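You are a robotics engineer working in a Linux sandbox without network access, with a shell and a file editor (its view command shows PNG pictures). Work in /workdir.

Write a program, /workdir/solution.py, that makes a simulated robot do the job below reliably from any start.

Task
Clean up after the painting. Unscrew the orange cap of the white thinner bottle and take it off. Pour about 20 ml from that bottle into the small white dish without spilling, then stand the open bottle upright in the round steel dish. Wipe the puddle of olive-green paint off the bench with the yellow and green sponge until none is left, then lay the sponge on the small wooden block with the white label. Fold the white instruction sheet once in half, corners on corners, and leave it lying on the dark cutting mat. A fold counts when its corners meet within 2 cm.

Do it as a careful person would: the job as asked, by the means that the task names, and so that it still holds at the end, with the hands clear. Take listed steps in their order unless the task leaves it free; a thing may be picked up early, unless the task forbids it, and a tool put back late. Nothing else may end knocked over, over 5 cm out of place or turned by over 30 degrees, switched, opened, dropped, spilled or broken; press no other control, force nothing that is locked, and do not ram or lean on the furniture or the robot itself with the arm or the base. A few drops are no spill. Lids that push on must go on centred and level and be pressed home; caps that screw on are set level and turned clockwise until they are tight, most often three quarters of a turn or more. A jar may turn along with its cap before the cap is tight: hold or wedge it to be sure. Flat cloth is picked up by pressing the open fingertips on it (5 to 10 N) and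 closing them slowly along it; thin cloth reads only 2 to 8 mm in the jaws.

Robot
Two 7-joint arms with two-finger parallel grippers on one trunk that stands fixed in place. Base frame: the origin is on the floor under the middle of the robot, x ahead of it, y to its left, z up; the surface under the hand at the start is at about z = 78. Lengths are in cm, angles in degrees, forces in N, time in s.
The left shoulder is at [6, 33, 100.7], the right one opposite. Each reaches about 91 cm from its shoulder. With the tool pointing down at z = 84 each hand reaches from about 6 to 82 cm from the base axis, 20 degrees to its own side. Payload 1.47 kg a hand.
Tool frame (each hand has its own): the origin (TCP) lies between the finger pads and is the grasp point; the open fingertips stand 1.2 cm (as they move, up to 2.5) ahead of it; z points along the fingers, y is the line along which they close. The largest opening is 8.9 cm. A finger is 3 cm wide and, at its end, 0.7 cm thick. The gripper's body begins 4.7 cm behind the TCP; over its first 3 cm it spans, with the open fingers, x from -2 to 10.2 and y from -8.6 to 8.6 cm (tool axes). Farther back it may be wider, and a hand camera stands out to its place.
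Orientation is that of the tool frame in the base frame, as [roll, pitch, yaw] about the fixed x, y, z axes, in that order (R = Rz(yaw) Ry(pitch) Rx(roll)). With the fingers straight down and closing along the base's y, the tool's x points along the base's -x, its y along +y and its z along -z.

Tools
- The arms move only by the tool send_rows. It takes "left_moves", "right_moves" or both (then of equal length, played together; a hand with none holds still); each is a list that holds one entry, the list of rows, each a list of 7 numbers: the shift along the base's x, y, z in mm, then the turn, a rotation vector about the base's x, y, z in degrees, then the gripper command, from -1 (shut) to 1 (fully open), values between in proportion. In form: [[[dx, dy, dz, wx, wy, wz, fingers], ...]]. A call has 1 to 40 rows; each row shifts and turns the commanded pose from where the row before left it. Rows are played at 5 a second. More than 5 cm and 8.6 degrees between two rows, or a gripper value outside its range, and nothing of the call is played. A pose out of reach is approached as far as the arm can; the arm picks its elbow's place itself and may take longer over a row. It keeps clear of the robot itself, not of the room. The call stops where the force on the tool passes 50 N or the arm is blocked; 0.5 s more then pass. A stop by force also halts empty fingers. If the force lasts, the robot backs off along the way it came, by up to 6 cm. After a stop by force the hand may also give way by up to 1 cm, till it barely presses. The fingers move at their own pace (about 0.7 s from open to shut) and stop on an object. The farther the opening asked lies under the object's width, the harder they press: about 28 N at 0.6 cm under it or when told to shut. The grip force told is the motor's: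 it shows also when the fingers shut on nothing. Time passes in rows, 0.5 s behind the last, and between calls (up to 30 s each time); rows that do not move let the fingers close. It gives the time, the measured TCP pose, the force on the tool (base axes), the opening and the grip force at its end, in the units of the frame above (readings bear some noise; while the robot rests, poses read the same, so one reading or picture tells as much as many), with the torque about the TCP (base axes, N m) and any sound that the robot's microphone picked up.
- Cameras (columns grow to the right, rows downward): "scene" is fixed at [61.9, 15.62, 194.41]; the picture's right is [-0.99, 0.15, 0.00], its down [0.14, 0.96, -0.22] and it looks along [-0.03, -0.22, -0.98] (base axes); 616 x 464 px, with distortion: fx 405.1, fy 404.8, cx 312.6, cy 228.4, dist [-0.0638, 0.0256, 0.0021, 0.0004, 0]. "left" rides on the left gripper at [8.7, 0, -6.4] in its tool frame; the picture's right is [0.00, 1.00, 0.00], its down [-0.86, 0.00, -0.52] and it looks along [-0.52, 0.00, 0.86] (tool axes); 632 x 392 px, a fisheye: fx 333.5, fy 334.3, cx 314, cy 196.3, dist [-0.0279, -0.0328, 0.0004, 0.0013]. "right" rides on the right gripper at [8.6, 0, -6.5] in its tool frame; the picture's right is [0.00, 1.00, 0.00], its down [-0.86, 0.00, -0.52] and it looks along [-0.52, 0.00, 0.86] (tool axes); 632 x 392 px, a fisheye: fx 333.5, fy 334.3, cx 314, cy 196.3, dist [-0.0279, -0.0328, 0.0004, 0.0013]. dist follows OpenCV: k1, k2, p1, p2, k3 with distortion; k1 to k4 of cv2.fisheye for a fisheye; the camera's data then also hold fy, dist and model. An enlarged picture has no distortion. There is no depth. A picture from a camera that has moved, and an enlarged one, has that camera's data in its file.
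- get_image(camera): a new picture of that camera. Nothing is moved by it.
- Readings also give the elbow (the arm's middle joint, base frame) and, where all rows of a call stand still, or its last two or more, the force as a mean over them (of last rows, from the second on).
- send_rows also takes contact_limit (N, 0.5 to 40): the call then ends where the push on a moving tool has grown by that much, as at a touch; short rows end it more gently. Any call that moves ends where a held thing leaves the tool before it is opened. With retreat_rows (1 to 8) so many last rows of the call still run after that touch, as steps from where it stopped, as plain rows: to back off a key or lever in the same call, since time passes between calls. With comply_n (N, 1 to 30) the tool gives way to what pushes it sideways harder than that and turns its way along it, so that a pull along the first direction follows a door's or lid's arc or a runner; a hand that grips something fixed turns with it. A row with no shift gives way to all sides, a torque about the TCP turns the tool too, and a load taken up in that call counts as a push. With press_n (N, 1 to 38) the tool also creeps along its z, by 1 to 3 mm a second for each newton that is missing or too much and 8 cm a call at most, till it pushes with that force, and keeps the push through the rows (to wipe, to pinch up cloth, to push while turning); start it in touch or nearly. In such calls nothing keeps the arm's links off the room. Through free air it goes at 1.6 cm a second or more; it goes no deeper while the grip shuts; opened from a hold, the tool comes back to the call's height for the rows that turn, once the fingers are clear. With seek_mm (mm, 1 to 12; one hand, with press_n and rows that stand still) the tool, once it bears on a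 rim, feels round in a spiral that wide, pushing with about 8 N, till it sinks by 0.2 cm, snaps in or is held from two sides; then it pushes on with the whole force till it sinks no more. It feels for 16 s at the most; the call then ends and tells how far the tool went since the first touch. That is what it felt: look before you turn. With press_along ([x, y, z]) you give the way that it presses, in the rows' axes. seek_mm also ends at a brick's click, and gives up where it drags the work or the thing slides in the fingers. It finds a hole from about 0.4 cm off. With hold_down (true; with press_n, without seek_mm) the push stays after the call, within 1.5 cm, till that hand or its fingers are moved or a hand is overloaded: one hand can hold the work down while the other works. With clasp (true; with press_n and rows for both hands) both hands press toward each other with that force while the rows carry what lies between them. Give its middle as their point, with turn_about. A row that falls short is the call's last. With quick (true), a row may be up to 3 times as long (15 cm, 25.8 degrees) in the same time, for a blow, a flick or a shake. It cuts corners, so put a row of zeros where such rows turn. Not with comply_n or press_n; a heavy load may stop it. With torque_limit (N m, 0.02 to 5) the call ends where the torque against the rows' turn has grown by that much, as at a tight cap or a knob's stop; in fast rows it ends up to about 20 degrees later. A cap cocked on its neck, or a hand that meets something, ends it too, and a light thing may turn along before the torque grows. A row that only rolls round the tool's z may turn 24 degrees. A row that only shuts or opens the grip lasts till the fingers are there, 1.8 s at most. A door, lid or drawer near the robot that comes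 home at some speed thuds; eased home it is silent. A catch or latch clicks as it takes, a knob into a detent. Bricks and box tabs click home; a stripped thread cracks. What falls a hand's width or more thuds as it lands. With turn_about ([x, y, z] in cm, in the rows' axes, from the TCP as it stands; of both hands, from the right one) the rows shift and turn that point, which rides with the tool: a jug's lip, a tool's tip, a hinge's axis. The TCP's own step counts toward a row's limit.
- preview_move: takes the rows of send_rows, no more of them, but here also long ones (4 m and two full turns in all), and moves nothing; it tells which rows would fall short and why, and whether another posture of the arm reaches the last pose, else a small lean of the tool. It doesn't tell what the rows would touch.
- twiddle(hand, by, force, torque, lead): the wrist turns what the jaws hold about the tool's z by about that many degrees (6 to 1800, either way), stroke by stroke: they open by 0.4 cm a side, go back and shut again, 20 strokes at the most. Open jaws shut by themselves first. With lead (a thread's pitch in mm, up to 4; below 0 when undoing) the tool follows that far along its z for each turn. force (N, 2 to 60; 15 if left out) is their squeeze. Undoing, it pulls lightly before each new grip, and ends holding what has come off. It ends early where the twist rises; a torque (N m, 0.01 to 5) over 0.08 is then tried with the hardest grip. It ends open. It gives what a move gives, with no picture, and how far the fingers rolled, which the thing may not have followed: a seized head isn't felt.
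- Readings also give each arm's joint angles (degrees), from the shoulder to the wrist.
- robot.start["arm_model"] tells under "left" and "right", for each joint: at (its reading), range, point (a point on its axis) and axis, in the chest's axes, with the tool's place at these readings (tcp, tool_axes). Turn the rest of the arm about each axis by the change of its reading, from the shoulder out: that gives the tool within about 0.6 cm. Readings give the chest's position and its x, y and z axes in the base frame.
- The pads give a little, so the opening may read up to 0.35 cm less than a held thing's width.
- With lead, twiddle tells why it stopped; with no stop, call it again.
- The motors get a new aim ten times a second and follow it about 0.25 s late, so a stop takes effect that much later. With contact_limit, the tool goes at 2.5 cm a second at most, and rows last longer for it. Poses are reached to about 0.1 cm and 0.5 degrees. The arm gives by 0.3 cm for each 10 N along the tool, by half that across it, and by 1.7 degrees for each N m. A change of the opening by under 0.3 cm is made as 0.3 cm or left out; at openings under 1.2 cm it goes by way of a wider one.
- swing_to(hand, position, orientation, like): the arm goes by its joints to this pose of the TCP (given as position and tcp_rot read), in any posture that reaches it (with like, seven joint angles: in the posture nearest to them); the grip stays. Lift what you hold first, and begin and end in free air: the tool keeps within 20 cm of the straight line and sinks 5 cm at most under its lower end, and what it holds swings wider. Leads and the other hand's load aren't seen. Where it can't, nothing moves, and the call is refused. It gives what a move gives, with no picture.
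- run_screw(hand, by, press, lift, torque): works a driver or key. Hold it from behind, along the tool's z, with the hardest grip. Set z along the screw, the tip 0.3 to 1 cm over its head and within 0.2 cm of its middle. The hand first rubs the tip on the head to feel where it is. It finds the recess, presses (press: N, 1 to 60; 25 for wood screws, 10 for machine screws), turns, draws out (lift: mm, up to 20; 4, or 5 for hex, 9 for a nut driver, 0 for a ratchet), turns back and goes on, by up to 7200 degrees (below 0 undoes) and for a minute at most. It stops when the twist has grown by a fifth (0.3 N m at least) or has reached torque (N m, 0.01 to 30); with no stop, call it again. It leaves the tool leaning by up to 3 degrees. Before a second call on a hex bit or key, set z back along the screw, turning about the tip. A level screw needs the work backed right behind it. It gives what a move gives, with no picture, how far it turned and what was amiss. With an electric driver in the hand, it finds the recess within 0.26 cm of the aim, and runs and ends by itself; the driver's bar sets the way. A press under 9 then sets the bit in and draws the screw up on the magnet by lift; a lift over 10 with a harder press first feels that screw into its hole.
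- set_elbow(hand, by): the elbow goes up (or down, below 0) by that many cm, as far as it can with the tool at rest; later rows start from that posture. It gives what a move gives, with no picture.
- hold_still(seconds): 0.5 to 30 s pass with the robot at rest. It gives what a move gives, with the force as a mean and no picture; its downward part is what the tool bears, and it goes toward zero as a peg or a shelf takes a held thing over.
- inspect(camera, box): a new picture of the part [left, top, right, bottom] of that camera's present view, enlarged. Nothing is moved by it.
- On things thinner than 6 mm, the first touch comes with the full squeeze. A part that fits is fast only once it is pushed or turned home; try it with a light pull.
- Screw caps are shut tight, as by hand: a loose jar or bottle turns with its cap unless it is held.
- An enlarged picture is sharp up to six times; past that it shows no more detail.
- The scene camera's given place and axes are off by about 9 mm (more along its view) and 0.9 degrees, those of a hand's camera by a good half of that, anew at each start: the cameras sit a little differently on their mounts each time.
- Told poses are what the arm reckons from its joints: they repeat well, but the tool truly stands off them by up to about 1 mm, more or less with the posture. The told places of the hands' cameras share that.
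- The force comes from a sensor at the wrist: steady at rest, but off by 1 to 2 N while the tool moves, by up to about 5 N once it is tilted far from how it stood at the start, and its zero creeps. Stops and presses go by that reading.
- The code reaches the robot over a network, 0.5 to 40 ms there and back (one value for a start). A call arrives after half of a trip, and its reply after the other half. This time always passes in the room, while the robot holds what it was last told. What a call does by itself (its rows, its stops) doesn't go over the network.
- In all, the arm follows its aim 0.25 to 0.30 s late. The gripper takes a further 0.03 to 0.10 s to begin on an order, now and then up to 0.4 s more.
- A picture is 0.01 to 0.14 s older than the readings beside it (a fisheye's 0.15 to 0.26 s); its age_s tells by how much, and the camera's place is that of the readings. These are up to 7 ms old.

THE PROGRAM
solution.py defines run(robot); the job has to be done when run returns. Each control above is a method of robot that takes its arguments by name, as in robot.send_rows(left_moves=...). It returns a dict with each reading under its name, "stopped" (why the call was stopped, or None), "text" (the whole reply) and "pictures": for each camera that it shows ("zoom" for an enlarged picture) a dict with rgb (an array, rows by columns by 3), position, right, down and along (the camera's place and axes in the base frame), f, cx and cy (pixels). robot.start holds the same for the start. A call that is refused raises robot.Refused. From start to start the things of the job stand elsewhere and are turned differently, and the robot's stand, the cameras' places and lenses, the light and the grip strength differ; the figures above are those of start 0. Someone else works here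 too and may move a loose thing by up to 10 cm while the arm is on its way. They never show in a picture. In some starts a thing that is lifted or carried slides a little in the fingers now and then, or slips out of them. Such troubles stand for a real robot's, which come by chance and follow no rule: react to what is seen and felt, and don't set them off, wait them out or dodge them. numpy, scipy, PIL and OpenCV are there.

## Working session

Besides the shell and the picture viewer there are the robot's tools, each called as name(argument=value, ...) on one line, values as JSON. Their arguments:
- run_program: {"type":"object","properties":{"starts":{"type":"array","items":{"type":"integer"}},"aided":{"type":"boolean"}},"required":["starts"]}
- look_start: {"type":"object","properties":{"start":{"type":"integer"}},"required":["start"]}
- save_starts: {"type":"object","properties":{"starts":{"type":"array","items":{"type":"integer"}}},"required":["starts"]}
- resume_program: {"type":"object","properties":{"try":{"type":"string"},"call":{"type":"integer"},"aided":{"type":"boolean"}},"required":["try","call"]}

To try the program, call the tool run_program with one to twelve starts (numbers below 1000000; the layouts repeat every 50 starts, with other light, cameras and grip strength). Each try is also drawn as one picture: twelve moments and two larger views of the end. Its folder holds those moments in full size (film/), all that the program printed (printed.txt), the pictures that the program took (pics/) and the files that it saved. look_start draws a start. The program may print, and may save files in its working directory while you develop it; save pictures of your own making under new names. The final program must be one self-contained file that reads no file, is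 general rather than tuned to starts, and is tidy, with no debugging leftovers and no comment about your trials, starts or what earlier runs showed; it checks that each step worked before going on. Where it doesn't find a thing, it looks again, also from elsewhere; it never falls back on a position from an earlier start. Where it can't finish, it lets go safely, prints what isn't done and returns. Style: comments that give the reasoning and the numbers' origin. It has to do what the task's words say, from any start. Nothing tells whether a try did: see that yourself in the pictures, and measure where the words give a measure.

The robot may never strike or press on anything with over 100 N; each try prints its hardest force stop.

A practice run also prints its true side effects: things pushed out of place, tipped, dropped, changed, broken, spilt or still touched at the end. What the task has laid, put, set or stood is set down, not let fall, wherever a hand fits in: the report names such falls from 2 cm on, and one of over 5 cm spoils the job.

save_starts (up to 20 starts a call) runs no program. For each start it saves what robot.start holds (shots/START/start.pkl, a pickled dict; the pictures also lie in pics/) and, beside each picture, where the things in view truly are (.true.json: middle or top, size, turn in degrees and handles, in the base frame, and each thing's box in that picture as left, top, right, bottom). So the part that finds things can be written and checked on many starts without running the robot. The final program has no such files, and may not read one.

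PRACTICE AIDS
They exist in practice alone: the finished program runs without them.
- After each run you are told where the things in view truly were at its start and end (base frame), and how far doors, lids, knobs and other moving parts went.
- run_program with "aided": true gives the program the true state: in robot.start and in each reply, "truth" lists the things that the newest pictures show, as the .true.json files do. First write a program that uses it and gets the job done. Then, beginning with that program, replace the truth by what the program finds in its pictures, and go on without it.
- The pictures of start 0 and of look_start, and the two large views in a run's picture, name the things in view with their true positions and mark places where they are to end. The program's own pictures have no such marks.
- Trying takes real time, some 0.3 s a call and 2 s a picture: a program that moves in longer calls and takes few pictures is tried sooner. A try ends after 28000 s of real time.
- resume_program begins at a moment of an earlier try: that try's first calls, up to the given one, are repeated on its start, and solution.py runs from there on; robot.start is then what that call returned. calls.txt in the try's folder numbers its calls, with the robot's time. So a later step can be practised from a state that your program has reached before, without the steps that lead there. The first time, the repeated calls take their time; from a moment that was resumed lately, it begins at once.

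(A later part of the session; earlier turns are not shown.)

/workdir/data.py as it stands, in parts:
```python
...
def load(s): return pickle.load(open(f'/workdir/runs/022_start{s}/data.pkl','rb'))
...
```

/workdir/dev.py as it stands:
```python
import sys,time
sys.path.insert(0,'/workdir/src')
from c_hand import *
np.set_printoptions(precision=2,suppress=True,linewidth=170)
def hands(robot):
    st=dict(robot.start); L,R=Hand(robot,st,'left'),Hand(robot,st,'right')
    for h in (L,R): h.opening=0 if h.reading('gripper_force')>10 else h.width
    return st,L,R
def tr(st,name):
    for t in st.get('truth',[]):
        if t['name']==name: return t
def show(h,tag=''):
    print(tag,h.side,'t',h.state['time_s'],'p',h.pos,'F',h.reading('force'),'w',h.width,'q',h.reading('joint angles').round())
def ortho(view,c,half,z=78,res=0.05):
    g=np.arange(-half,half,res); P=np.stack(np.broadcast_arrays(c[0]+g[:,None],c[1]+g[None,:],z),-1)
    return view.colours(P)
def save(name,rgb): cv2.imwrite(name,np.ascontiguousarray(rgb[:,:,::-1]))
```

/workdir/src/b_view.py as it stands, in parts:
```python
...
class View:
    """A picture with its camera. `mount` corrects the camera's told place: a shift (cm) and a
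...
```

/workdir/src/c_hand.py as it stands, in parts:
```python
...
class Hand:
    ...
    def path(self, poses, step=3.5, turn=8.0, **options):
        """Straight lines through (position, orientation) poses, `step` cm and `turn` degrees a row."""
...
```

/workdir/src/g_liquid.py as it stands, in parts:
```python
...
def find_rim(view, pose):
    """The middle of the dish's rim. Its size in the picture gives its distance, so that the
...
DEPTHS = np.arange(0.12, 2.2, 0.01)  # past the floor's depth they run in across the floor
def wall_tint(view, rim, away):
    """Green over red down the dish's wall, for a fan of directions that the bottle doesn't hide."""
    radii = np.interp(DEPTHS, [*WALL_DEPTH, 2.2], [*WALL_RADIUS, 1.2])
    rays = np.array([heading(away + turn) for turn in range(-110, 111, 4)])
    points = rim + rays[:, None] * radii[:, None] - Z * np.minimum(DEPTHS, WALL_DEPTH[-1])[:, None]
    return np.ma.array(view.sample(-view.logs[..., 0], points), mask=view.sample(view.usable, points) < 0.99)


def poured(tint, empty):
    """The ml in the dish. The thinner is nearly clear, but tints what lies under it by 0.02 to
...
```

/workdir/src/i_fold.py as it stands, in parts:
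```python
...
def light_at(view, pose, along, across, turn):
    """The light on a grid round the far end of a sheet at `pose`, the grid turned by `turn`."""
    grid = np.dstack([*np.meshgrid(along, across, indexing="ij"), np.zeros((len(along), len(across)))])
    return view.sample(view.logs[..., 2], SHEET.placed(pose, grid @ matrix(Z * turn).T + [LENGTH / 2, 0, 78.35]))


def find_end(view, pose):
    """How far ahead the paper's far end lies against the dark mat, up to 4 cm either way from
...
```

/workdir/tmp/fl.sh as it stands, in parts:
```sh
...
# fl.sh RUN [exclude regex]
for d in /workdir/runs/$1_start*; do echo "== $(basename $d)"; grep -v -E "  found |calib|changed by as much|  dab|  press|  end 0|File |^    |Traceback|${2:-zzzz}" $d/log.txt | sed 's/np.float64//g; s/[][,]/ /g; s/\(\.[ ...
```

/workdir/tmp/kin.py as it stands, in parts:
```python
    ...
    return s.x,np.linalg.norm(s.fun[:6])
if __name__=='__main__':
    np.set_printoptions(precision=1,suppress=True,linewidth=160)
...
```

```bash
cd /workdir && cat > tmp/p3.py <<'E'
import sys,pickle; sys.path.insert(0,'/workdir'); sys.path.insert(0,'/workdir/src')
from g_liquid import *
np.set_printoptions(precision=0,suppress=True,linewidth=200)
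rows=[]
for d in sys.argv[1:]:
    log=[e for e in pickle.load(open(f'/workdir/runs/{d}/log.pkl','rb')) if not isinstance(e[0],str)]
    empty=None; ims=[]; print(d)
    for e in log:
        tilt,way,pic,mount,tone,dish=e[:6]
        v=View(pic,mount,tone); rim=find_rim(v,dish)
        if rim is None: print('no rim'); continue
        t=wall_tint(v,rim,way); empty=t if empty is None else empty
        ch=np.ma.median(t-empty,axis=0).filled(0); ch=ch-np.median(ch[DEPTHS<0.35])
        ml=poured(t,empty)
        if tilt>=82: print('%5.1f %5.1f t%.1f'%(tilt,ml,e[-1]),(ch[::8]*1000))
        ims.append(cv2.resize(v.rgb,(200,200)))
    ims=[ims[0]]+ims[-7:]
    rows.append(np.hstack(ims))
cv2.imwrite('/workdir/tmp/m.png',np.vstack(rows)[:,:,::-1])
E
python tmp/p3.py 033_start1 033_start9 033_start12 033_start23
```

```text
033_start1
 82.0   0.0 t160.4 [ 0. -2.  2. -0.  1. -1. -0.  2. -3. -1. -1.  3. -2. -2.  0. -2. -1. -4. -0. -2.  1.  2.  0.  0. -1. -1.]
 84.0   0.0 t164.2 [-1. -1.  2.  2.  1. -1. -1. -1.  0. -3. -1.  2.  1. -1. -0.  0. -1.  1. -0.  0.  3.  5.  1. -1.  0.  2.]
 86.0   0.0 t168.6 [-0. -2.  1.  0.  1.  0. -1. -1. -4. -3. -0. -1. -0. -1. -0. -2.  0. -0. -0. -1.  1. -0.  1.  5.  6.  8.]
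 88.0   5.7 t172.4 [ 1. -0.  0.  0. -0.  1.  2.  1. -3. -4. -1. -0. -3. -2. -4. -4. -3. -0.  7. 14. 18. 24. 24. 25. 24. 25.]
 89.6  10.4 t176.0 [ 0. -2.  2. -0. -3. -3. -1. -1. -1. -4. -1. -1. -1. -6. -2.  4. 17. 25. 30. 35. 39. 33. 37. 37. 38. 37.]
 91.0  15.7 t179.6 [ 0. -2.  0. -1. -1. -1.  0.  0. -3. -4. -2.  1.  6. 14. 27. 40. 42. 42. 44. 44. 44. 46. 44. 46. 45. 44.]
 91.6  20.0 t183.2 [  0.  -1.   1.   0.  -3.  -2.   2.   2.  -2.  -6.  -1.  14.  46.  90. 108. 103. 101.  96.  94.  87.  68.  61.  50.  49.  53.  52.]
 83.0  22.4 t187.6 [ -1.  -4.   2.   0.   1.  -0.   0.   1.  -0.  -5.   8.  49. 113. 148. 141. 118. 104.  95.  90.  85.  66.  55.  43.  50.  46.  48.]
 83.0  22.1 t193.1 [ -0.  -1.   2.  -2.  -1.  -1.  -1.  -1.  -1.  -5.   9.  51. 112. 148. 142. 123. 104.  94.  89.  87.  65.  57.  48.  45.  46.  49.]
033_start9
 82.0   0.0 t168.0 [-0.  0. -1. -1. -1. -1. -3. -2. -4. -6. -6. -4. -6. -2. -2. -4. -4. -4. -3. -3.  1. -2.  0. -2.  4.  1.]
 84.0   0.0 t171.7 [ 2.  0. -0. -1.  0. -2. -2. -1. -4. -4. -5. -6. -5. -3. -4. -4. -5. -4. -1. -1.  3.  0.  2. -1.  2.  1.]
 86.0   0.0 t175.4 [ 0. -1. -1. -1. -1. -1. -2. -2. -5. -5. -5. -2. -4. -4. -3. -4. -5. -2. -3. -1.  4. -1.  0.  0.  8. 10.]
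 88.0   1.6 t178.8 [  3.   0.  -2.  -2.  -3.  -1.  -3.  -1.  -7.  -6.  -4.  -6.  -5.  -6.  -5.  -8. -12. -14. -15. -11.   4.   7.  13.  15.  21.  24.]
 90.0   7.2 t182.6 [  3.   2.  -1.  -1.   2.  -2.  -2.  -1.  -5.  -6.  -3.  -7.  -8.  -9. -14. -11. -12.   3.  17.  26.  33.  30.  33.  33.  32.  35.]
 91.6  13.4 t186.0 [  0.  -1.   0.  -0.  -1.  -2.  -2.  -1.  -7.  -8. -11. -19. -10.   4.  17.  26.  33.  37.  41.  40.  45.  41.  43.  44.  47.  45.]
 92.5  19.7 t189.6 [ 0.  0. -2. -1. -2. -2. -3. -1. -7. -7. -7.  3. 40. 77. 89. 94. 87. 84. 78. 77. 75. 59. 52. 52. 57. 57.]
 83.9  23.2 t193.9 [  1.   0.   0.  -1.  -2.  -1.  -2.  -2.  -7.  -3.  23.  81. 147. 138. 119. 101.  89.  83.  82.  75.  69.  54.  45.  47.  50.  51.]
 83.9  23.2 t199.5 [  1.  -0.  -0.  -1.  -1.  -0.  -3.  -1.  -6.  -4.  23.  84. 148. 140. 116.  98.  91.  86.  81.  76.  69.  56.  46.  45.  51.  51.]
033_start12
 82.0   0.0 t158.2 [-1.  0.  2. -1.  1. -1. -1. -2. -1. -3. -3. -1.  0. -7. -2. -1. -0.  1.  1. -1. -1. -0. -1. -3. -4. -2.]
 84.0   0.0 t161.8 [-1.  0. -0.  1. -0.  1. -3. -2. -3. -1. -2. -2.  1. -4. -1. -4. -3. -1. -3. -2. -2. -1. -1. -4. -6. -4.]
 86.0   3.4 t165.6 [-0.  1. -1.  0. -1. -3. -3. -3. -3. -2. -4. -1. -0. -4. -4. -6. -9. -8. -9. -7.  6.  9. 10. 10. 12. 14.]
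 87.6   0.0 t169.2 [ -1.   1.   0.  -0.  -1.  -1.  -2.  -4.  -5.  -4.  -6.  -2.   0.  -5.  -7. -10. -12.  -9.  -5.   9.  19.  14.  14.   2.  -0.  -6.]
 89.6  12.1 t172.7 [-2.  1. -1. -1. -2. -4. -6. -5. -4. -2. -3. -3. -1. -4. -3. 13. 24. 29. 36. 40. 38. 36. 39. 38. 33. 34.]
 90.7  18.9 t176.3 [-0. -2.  1.  1. -0. -1. -2. -1. -4. -3. -2.  6. 22. 63. 90. 88. 90. 86. 82. 82. 68. 56. 46. 47. 51. 48.]
 91.1  23.5 t179.9 [ -0.  -1.  -2.   2.  -1.   0.  -2.  -2.  -4.  -0.  26.  62. 102. 101.  97.  94.  92.  85.  81.  77.  61.  54.  45.  48.  41.  45.]
 82.5  27.2 t184.5 [ -2.  -0.   2.   1.  -2.  -1.  -2.  -1.  11.  50. 115. 144. 131. 110.  98.  86.  86.  75.  74.  70.  62.  48.  40.  42.  40.  41.]
 82.5  27.4 t190.1 [  0.  -1.  -1.  -0.   0.   2.  -1.  -0.  14.  63. 124. 148. 134. 109.  96.  88.  83.  79.  73.  74.  60.  48.  43.  42.  42.  46.]
033_start23
 82.0   0.0 t155.9 [-0.  0. -1. -1.  1. -0. -1. -1. -1. -1. -1. -2. -0.  1. -0. -1. -0.  1. -1. -0.  2.  1.  1. -1. -2. -3.]
 84.0   0.0 t159.4 [ 1.  1. -1. -1. -1. -1.  1.  0.  1. -0. -0.  1.  2. -0.  0. -1. -1. -0.  1. -0.  2. -0.  1. -1. -2. -2.]
 86.0   2.1 t163.2 [ 1.  0. -1. -2.  1. -0.  2.  0. -0.  1. -0.  1. -0. -1. -0. -3. -4. -4. -3. -3.  2.  7. 10.  9. 12. 12.]
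 88.0   7.9 t166.7 [  1.   1.  -0.  -0.   1.   0.   1.   0.   1.   0.  -1.  -1.  -3.  -7. -13. -15.  -1.   6.  17.  27.  29.  28.  26.  22.  21.  21.]
 89.6  13.6 t170.1 [ 2. -0. -1.  0.  3.  1.  1. -0.  0. -0. -1. -2. -4. -1. 15. 24. 36. 40. 40. 40. 40. 41. 42. 40. 38. 39.]
 90.5  16.5 t173.6 [ 1.  0. -1. -1.  0.  1.  0. -1. -0. -0. -3. -4. -1. 20. 39. 45. 49. 53. 49. 50. 47. 48. 48. 48. 48. 49.]
 91.0  22.1 t177.1 [  2.  -0.  -0.   0.   2.   1.   1.   1.  -0.  -0.   8.  50. 107. 110. 107. 103.  96.  92.  86.  81.  69.  60.  57.  53.  51.  55.]
 82.4  24.6 t181.4 [  1.   0.  -1.  -0.  -0.   0.   1.  -0.  -0.  10.  44. 107. 148. 135. 116. 102.  93.  86.  83.  78.  66.  56.  47.  45.  45.  46.]
 82.4  24.9 t186.8 [  0.  -0.  -0.  -1.   0.   0.   1.  -1.  -0.  14.  55. 116. 149. 136. 115. 101.  93.  87.  83.  78.  68.  57.  47.  46.  44.  47.]
```

View /workdir/tmp/m.png

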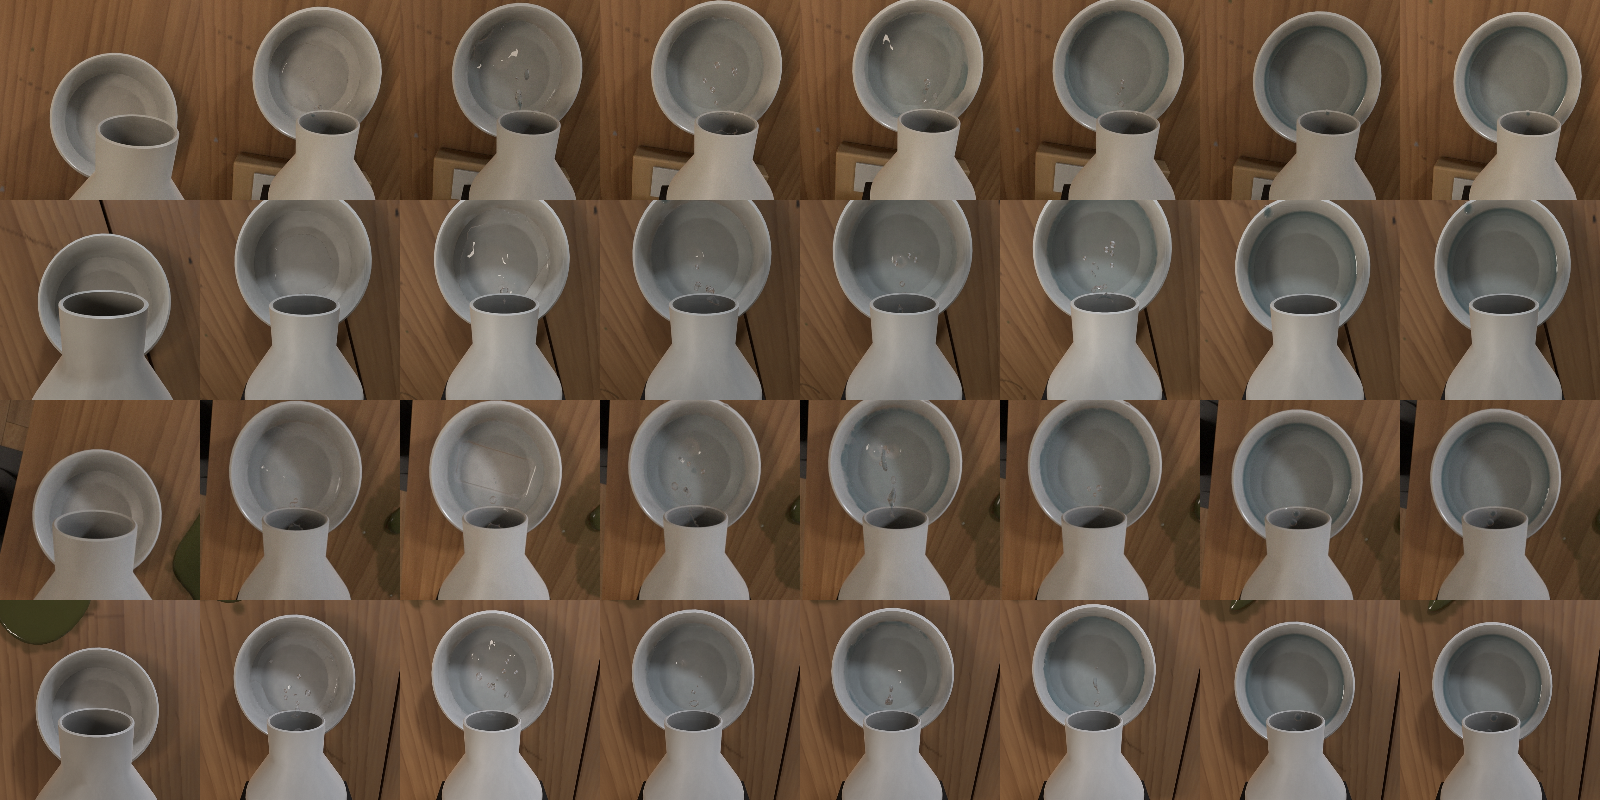

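```bash
cd /workdir && python - <<'E'
import pickle,cv2,numpy as np,glob
log=[e for e in pickle.load(open('runs/033_start9/log.pkl','rb')) if isinstance(e[0],str) and e[0]=='paint']
a=np.hstack([e[1] for e in log]); b=np.hstack([np.dstack([np.clip((e[2]-np.median(e[2][e[4]]))*800+128,0,255)*e[4]]*3).astype(np.uint8) for e in log])
cv2.imwrite('tmp/m.png',np.vstack([a,b])[:,:,::-1])
print(len(glob.glob('runs/033_start9/pics/*.png')))
E
ls runs/033_start12/pics | head -100 | tr '\n' ' '
```

```text
44
000_left.json 000_left.png 000_right.json 000_right.png 000_scene.json 000_scene.png 002_left.json 002_left.png 004_right.json 004_right.png 007_left.json 007_left.png 009_left.json 009_left.png 013_right.json 013_right.png 016_right.json 016_right.png 022_right.json 022_right.png 040_left.json 040_left.png 068_zoom.json 068_zoom.png 072_right.json 072_right.png 075_zoom.json 075_zoom.png 078_zoom.json 078_zoom.png 080_zoom.json 080_zoom.png 083_zoom.json 083_zoom.png 085_zoom.json 085_zoom.png 088_zoom.json 088_zoom.png 090_zoom.json 090_zoom.png 092_zoom.json 092_zoom.png 095_zoom.json 095_zoom.png 097_zoom.json 097_zoom.png 099_zoom.json 099_zoom.png 102_zoom.json 102_zoom.png 104_zoom.json 104_zoom.png 107_zoom.json 107_zoom.png 112_zoom.json 112_zoom.png 123_left.json 123_left.png 131_zoom.json 131_zoom.png 146_left.json 146_left.png 157_right.json 157_right.png 162_left.json 162_left.png 170_right.json 170_right.png 179_right.json 179_right.png 181_right.json 181_right.png 183_right.json 183_right.png 185_right.json 185_right.png 187_right.json 187_right.png 196_left.json 196_left.png 199_left.json 199_left.png 210_right.json 210_right.png 215_left.json 215_left.png 223_right.json 223_right.png 232_right.json 232_right.png 267_left.json 267_left.png 301_left.json 301_left.png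 
```

View /workdir/tmp/m.png

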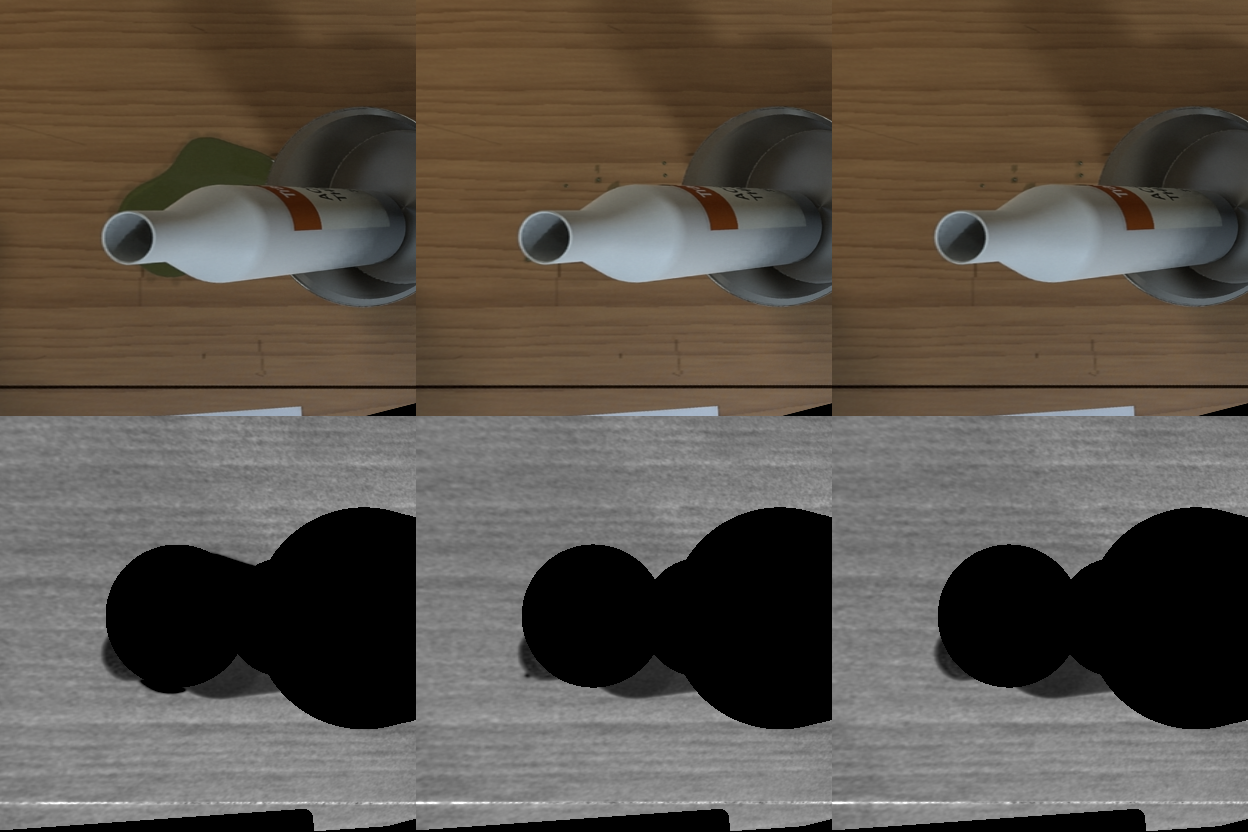

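```bash
cd /workdir && python - <<'E'
import cv2,numpy as np
d='runs/033_start12/pics/'
n=['072_right','083_zoom','085_zoom','088_zoom','090_zoom','092_zoom','099_zoom','107_zoom','146_left','157_right','196_left','301_left']
ims=[]
for k in n:
    im=cv2.imread(d+k+'.png'); h,w=im.shape[:2]; im=cv2.resize(im,(400,300)); cv2.putText(im,k,(5,20),0,0.6,(255,255,255),2); ims.append(im)
cv2.imwrite('tmp/m.png',np.vstack([np.hstack(ims[i:i+4]) for i in (0,4,8)]))
im=cv2.imread('runs/033_start12/film/11_508s.png'); print(im.shape)
E
```

```text
(400, 640, 3)
```

View /workdir/tmp/m.png

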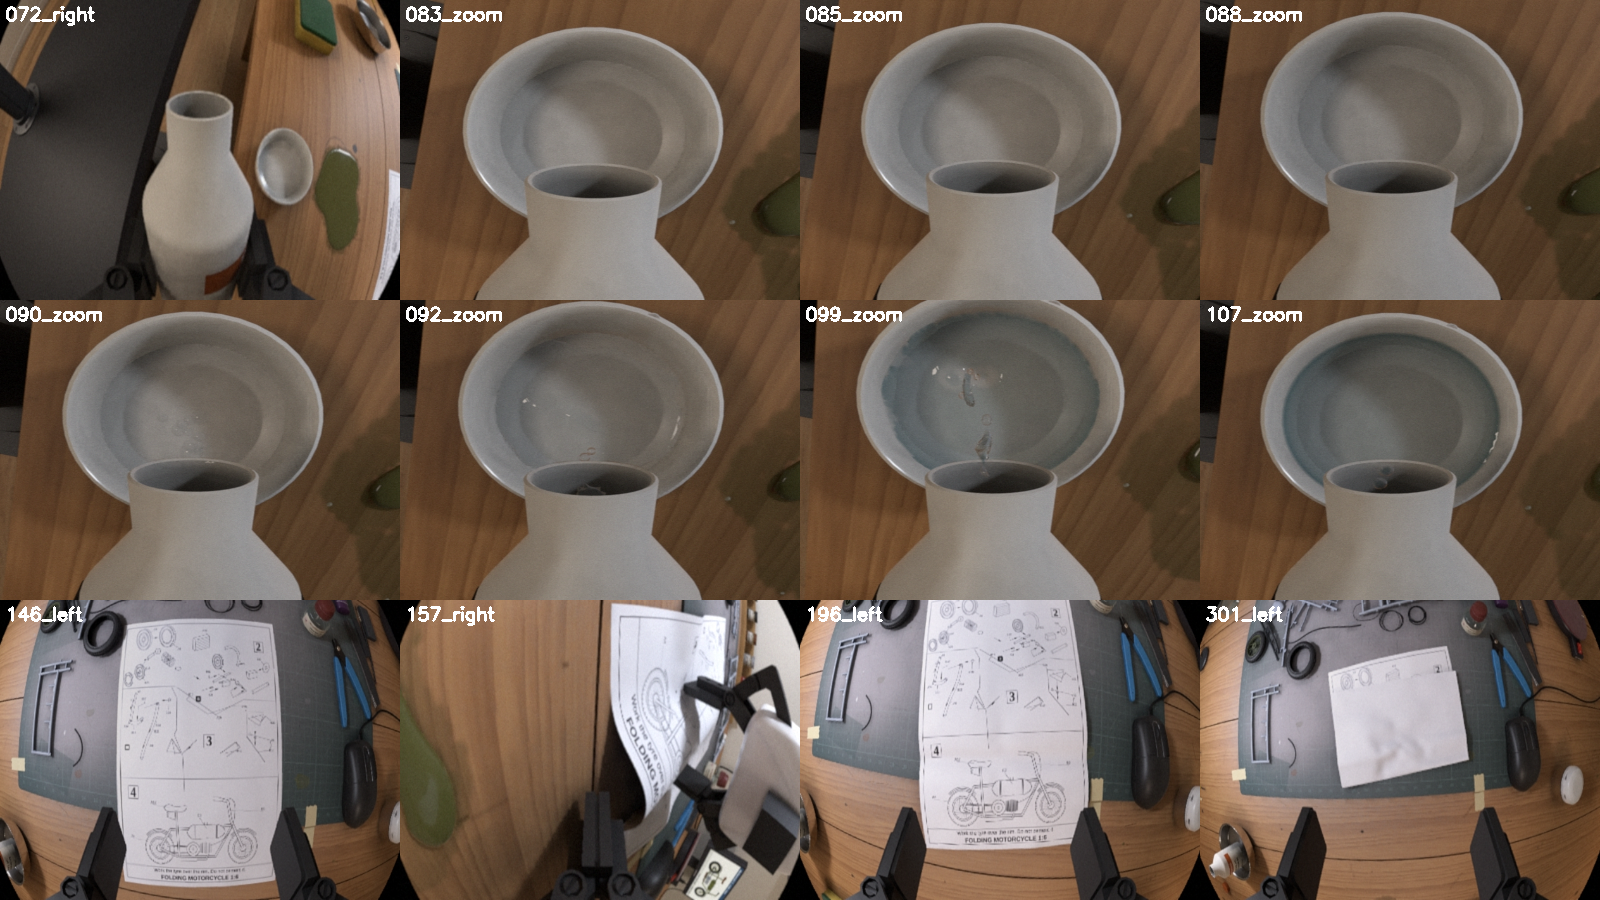

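```bash
cd /workdir && ls runs/033_start9/pics/*.png | tail -7 | tr '\n' ' '; ls runs/033_start1/pics/*.png | tail -7 | tr '\n' ' '; python - <<'E'
import cv2,numpy as np,glob
n=['runs/033_start12/pics/'+k+'.png' for k in ('179_right','187_right','215_left','232_right')]+sorted(glob.glob('runs/033_start9/pics/*right.png'))[-1:]+sorted(glob.glob('runs/033_start1/pics/*right.png'))[-1:]
ims=[]
for k in n:
    im=cv2.imread(k); cv2.putText(im,k[5:],(5,20),0,0.6,(255,255,0),2); ims.append(im)
cv2.imwrite('tmp/m.png',np.vstack([np.hstack(ims[i:i+2]) for i in (0,2,4)]))
E
```

```text
runs/033_start9/pics/208_left.png runs/033_start9/pics/216_right.png runs/033_start9/pics/222_left.png runs/033_start9/pics/229_right.png runs/033_start9/pics/238_right.png runs/033_start9/pics/240_right.png runs/033_start9/pics/275_left.png runs/033_start1/pics/179_left.png runs/033_start1/pics/187_right.png runs/033_start1/pics/196_right.png runs/033_start1/pics/198_right.png runs/033_start1/pics/200_right.png runs/033_start1/pics/202_right.png runs/033_start1/pics/238_left.png 
```

View /workdir/tmp/m.png

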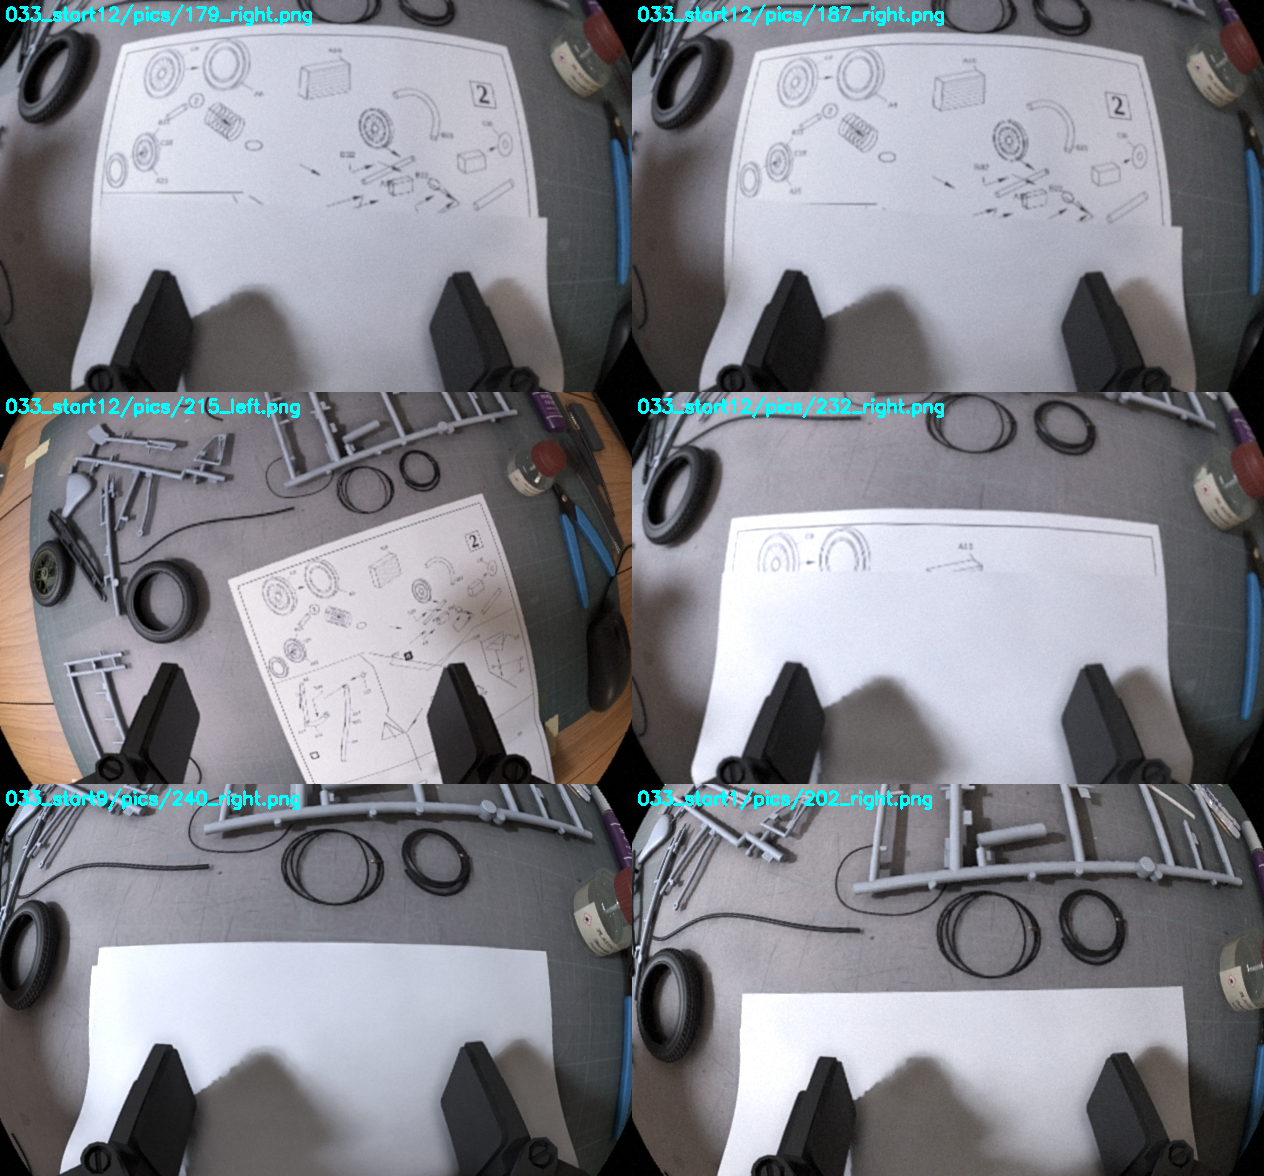

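```bash
cd /workdir && cat data.py | head -40; cat > tmp/pr.py <<'E'
import sys,json,glob,re; sys.path.insert(0,'/workdir'); sys.path.insert(0,'/workdir/src')
from i_fold import *
def pic(path):
    j=json.load(open(path[:-4]+'.json')); j['rgb']=cv2.imread(path)[:,:,::-1]; return j
def mounts(d):
    l=[x for x in open(d+'/log.txt') if 'calib' in x][0]; v=np.array(l[l.index('[')+1:l.index(']')].split(),float); return v[:6],v[6:]
if __name__=='__main__':
  print(json.load(open('/workdir/runs/033_start12/pics/232_right.json')).keys())
  for d,pose,names in (('033_start12',[69.5,-5,7.6],['232_right']),('033_start12',[69.5,-5,5.6],['179_right']),('033_start9',[64.2,-5,4.2],['238_right','240_right']),('033_start1',[64.2,-5,4.2],['196_right','198_right','200_right','202_right'])):
    d='/workdir/runs/'+d
    for n in names:
        v=View(pic(f'{d}/pics/{n}.png'),mounts(d)[1]); pose=np.array(pose,float); e=find_end(v,pose)
        if e is None: continue
        band=light_at(v,pose,e[0]-np.arange(0.4,1.4,0.03),np.arange(-8,8,0.1),e[1])
        band=cv2.blur(band,(9,1))
        print(n,np.round(e,2),np.median(np.median(band,0)-band.min(0)).round(3),(0.4+0.03*np.median(band.argmin(0))).round(2))
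E
python tmp/pr.py
```

```text
import sys,pickle,glob; sys.path.insert(0,'/workdir')
from dev import *
def load(s): return pickle.load(open(f'/workdir/runs/022_start{s}/data.pkl','rb'))
STARTS=[0,5,8,9,12,16,19,21,27,33,35,36]
def sheetimg(ims,cols,labels=None):
    h=max(i.shape[0] for i in ims); w=max(i.shape[1] for i in ims); rows=(len(ims)+cols-1)//cols
    o=np.zeros((rows*h,cols*w,3),np.uint8)
    for k,i in enumerate(ims):
        if i.ndim==2: i=np.dstack([i]*3)
        i=np.ascontiguousarray(i.astype(np.uint8))
        if labels: cv2.putText(i,str(labels[k]),(3,14),0,0.5,(255,255,0),1)
        o[k//cols*h:k//cols*h+i.shape[0],k%cols*w:k%cols*w+i.shape[1]]=i
    save('/workdir/tmp/m.png',o)
dict_keys(['position', 'right', 'down', 'along', 'f', 'cx', 'cy', 'fy', 'dist', 'model', 'age_s'])
  end 0.35 -0.5 -0.42
232_right [-0.5  -0.42] 0.179 0.7
  end 0.37 2.35 1.23
179_right [2.35 1.23] 0.139 0.7
  end 0.36 0.35 1.23
238_right [0.35 1.23] 0.005 0.7
  end 0.35 0.95 -0.09
240_right [ 0.95 -0.09] 0.003 1.18
  end 0.36 0.35 1.23
196_right [0.35 1.23] 0.282 0.67
  end 0.36 0.35 0.9
198_right [0.35 0.9 ] 0.169 0.7
  end 0.35 0.85 1.89
200_right [0.85 1.89] 0.005 1.1
  end 0.35 2.0 1.56
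202_right [2.   1.56] 0.005 1.21
```

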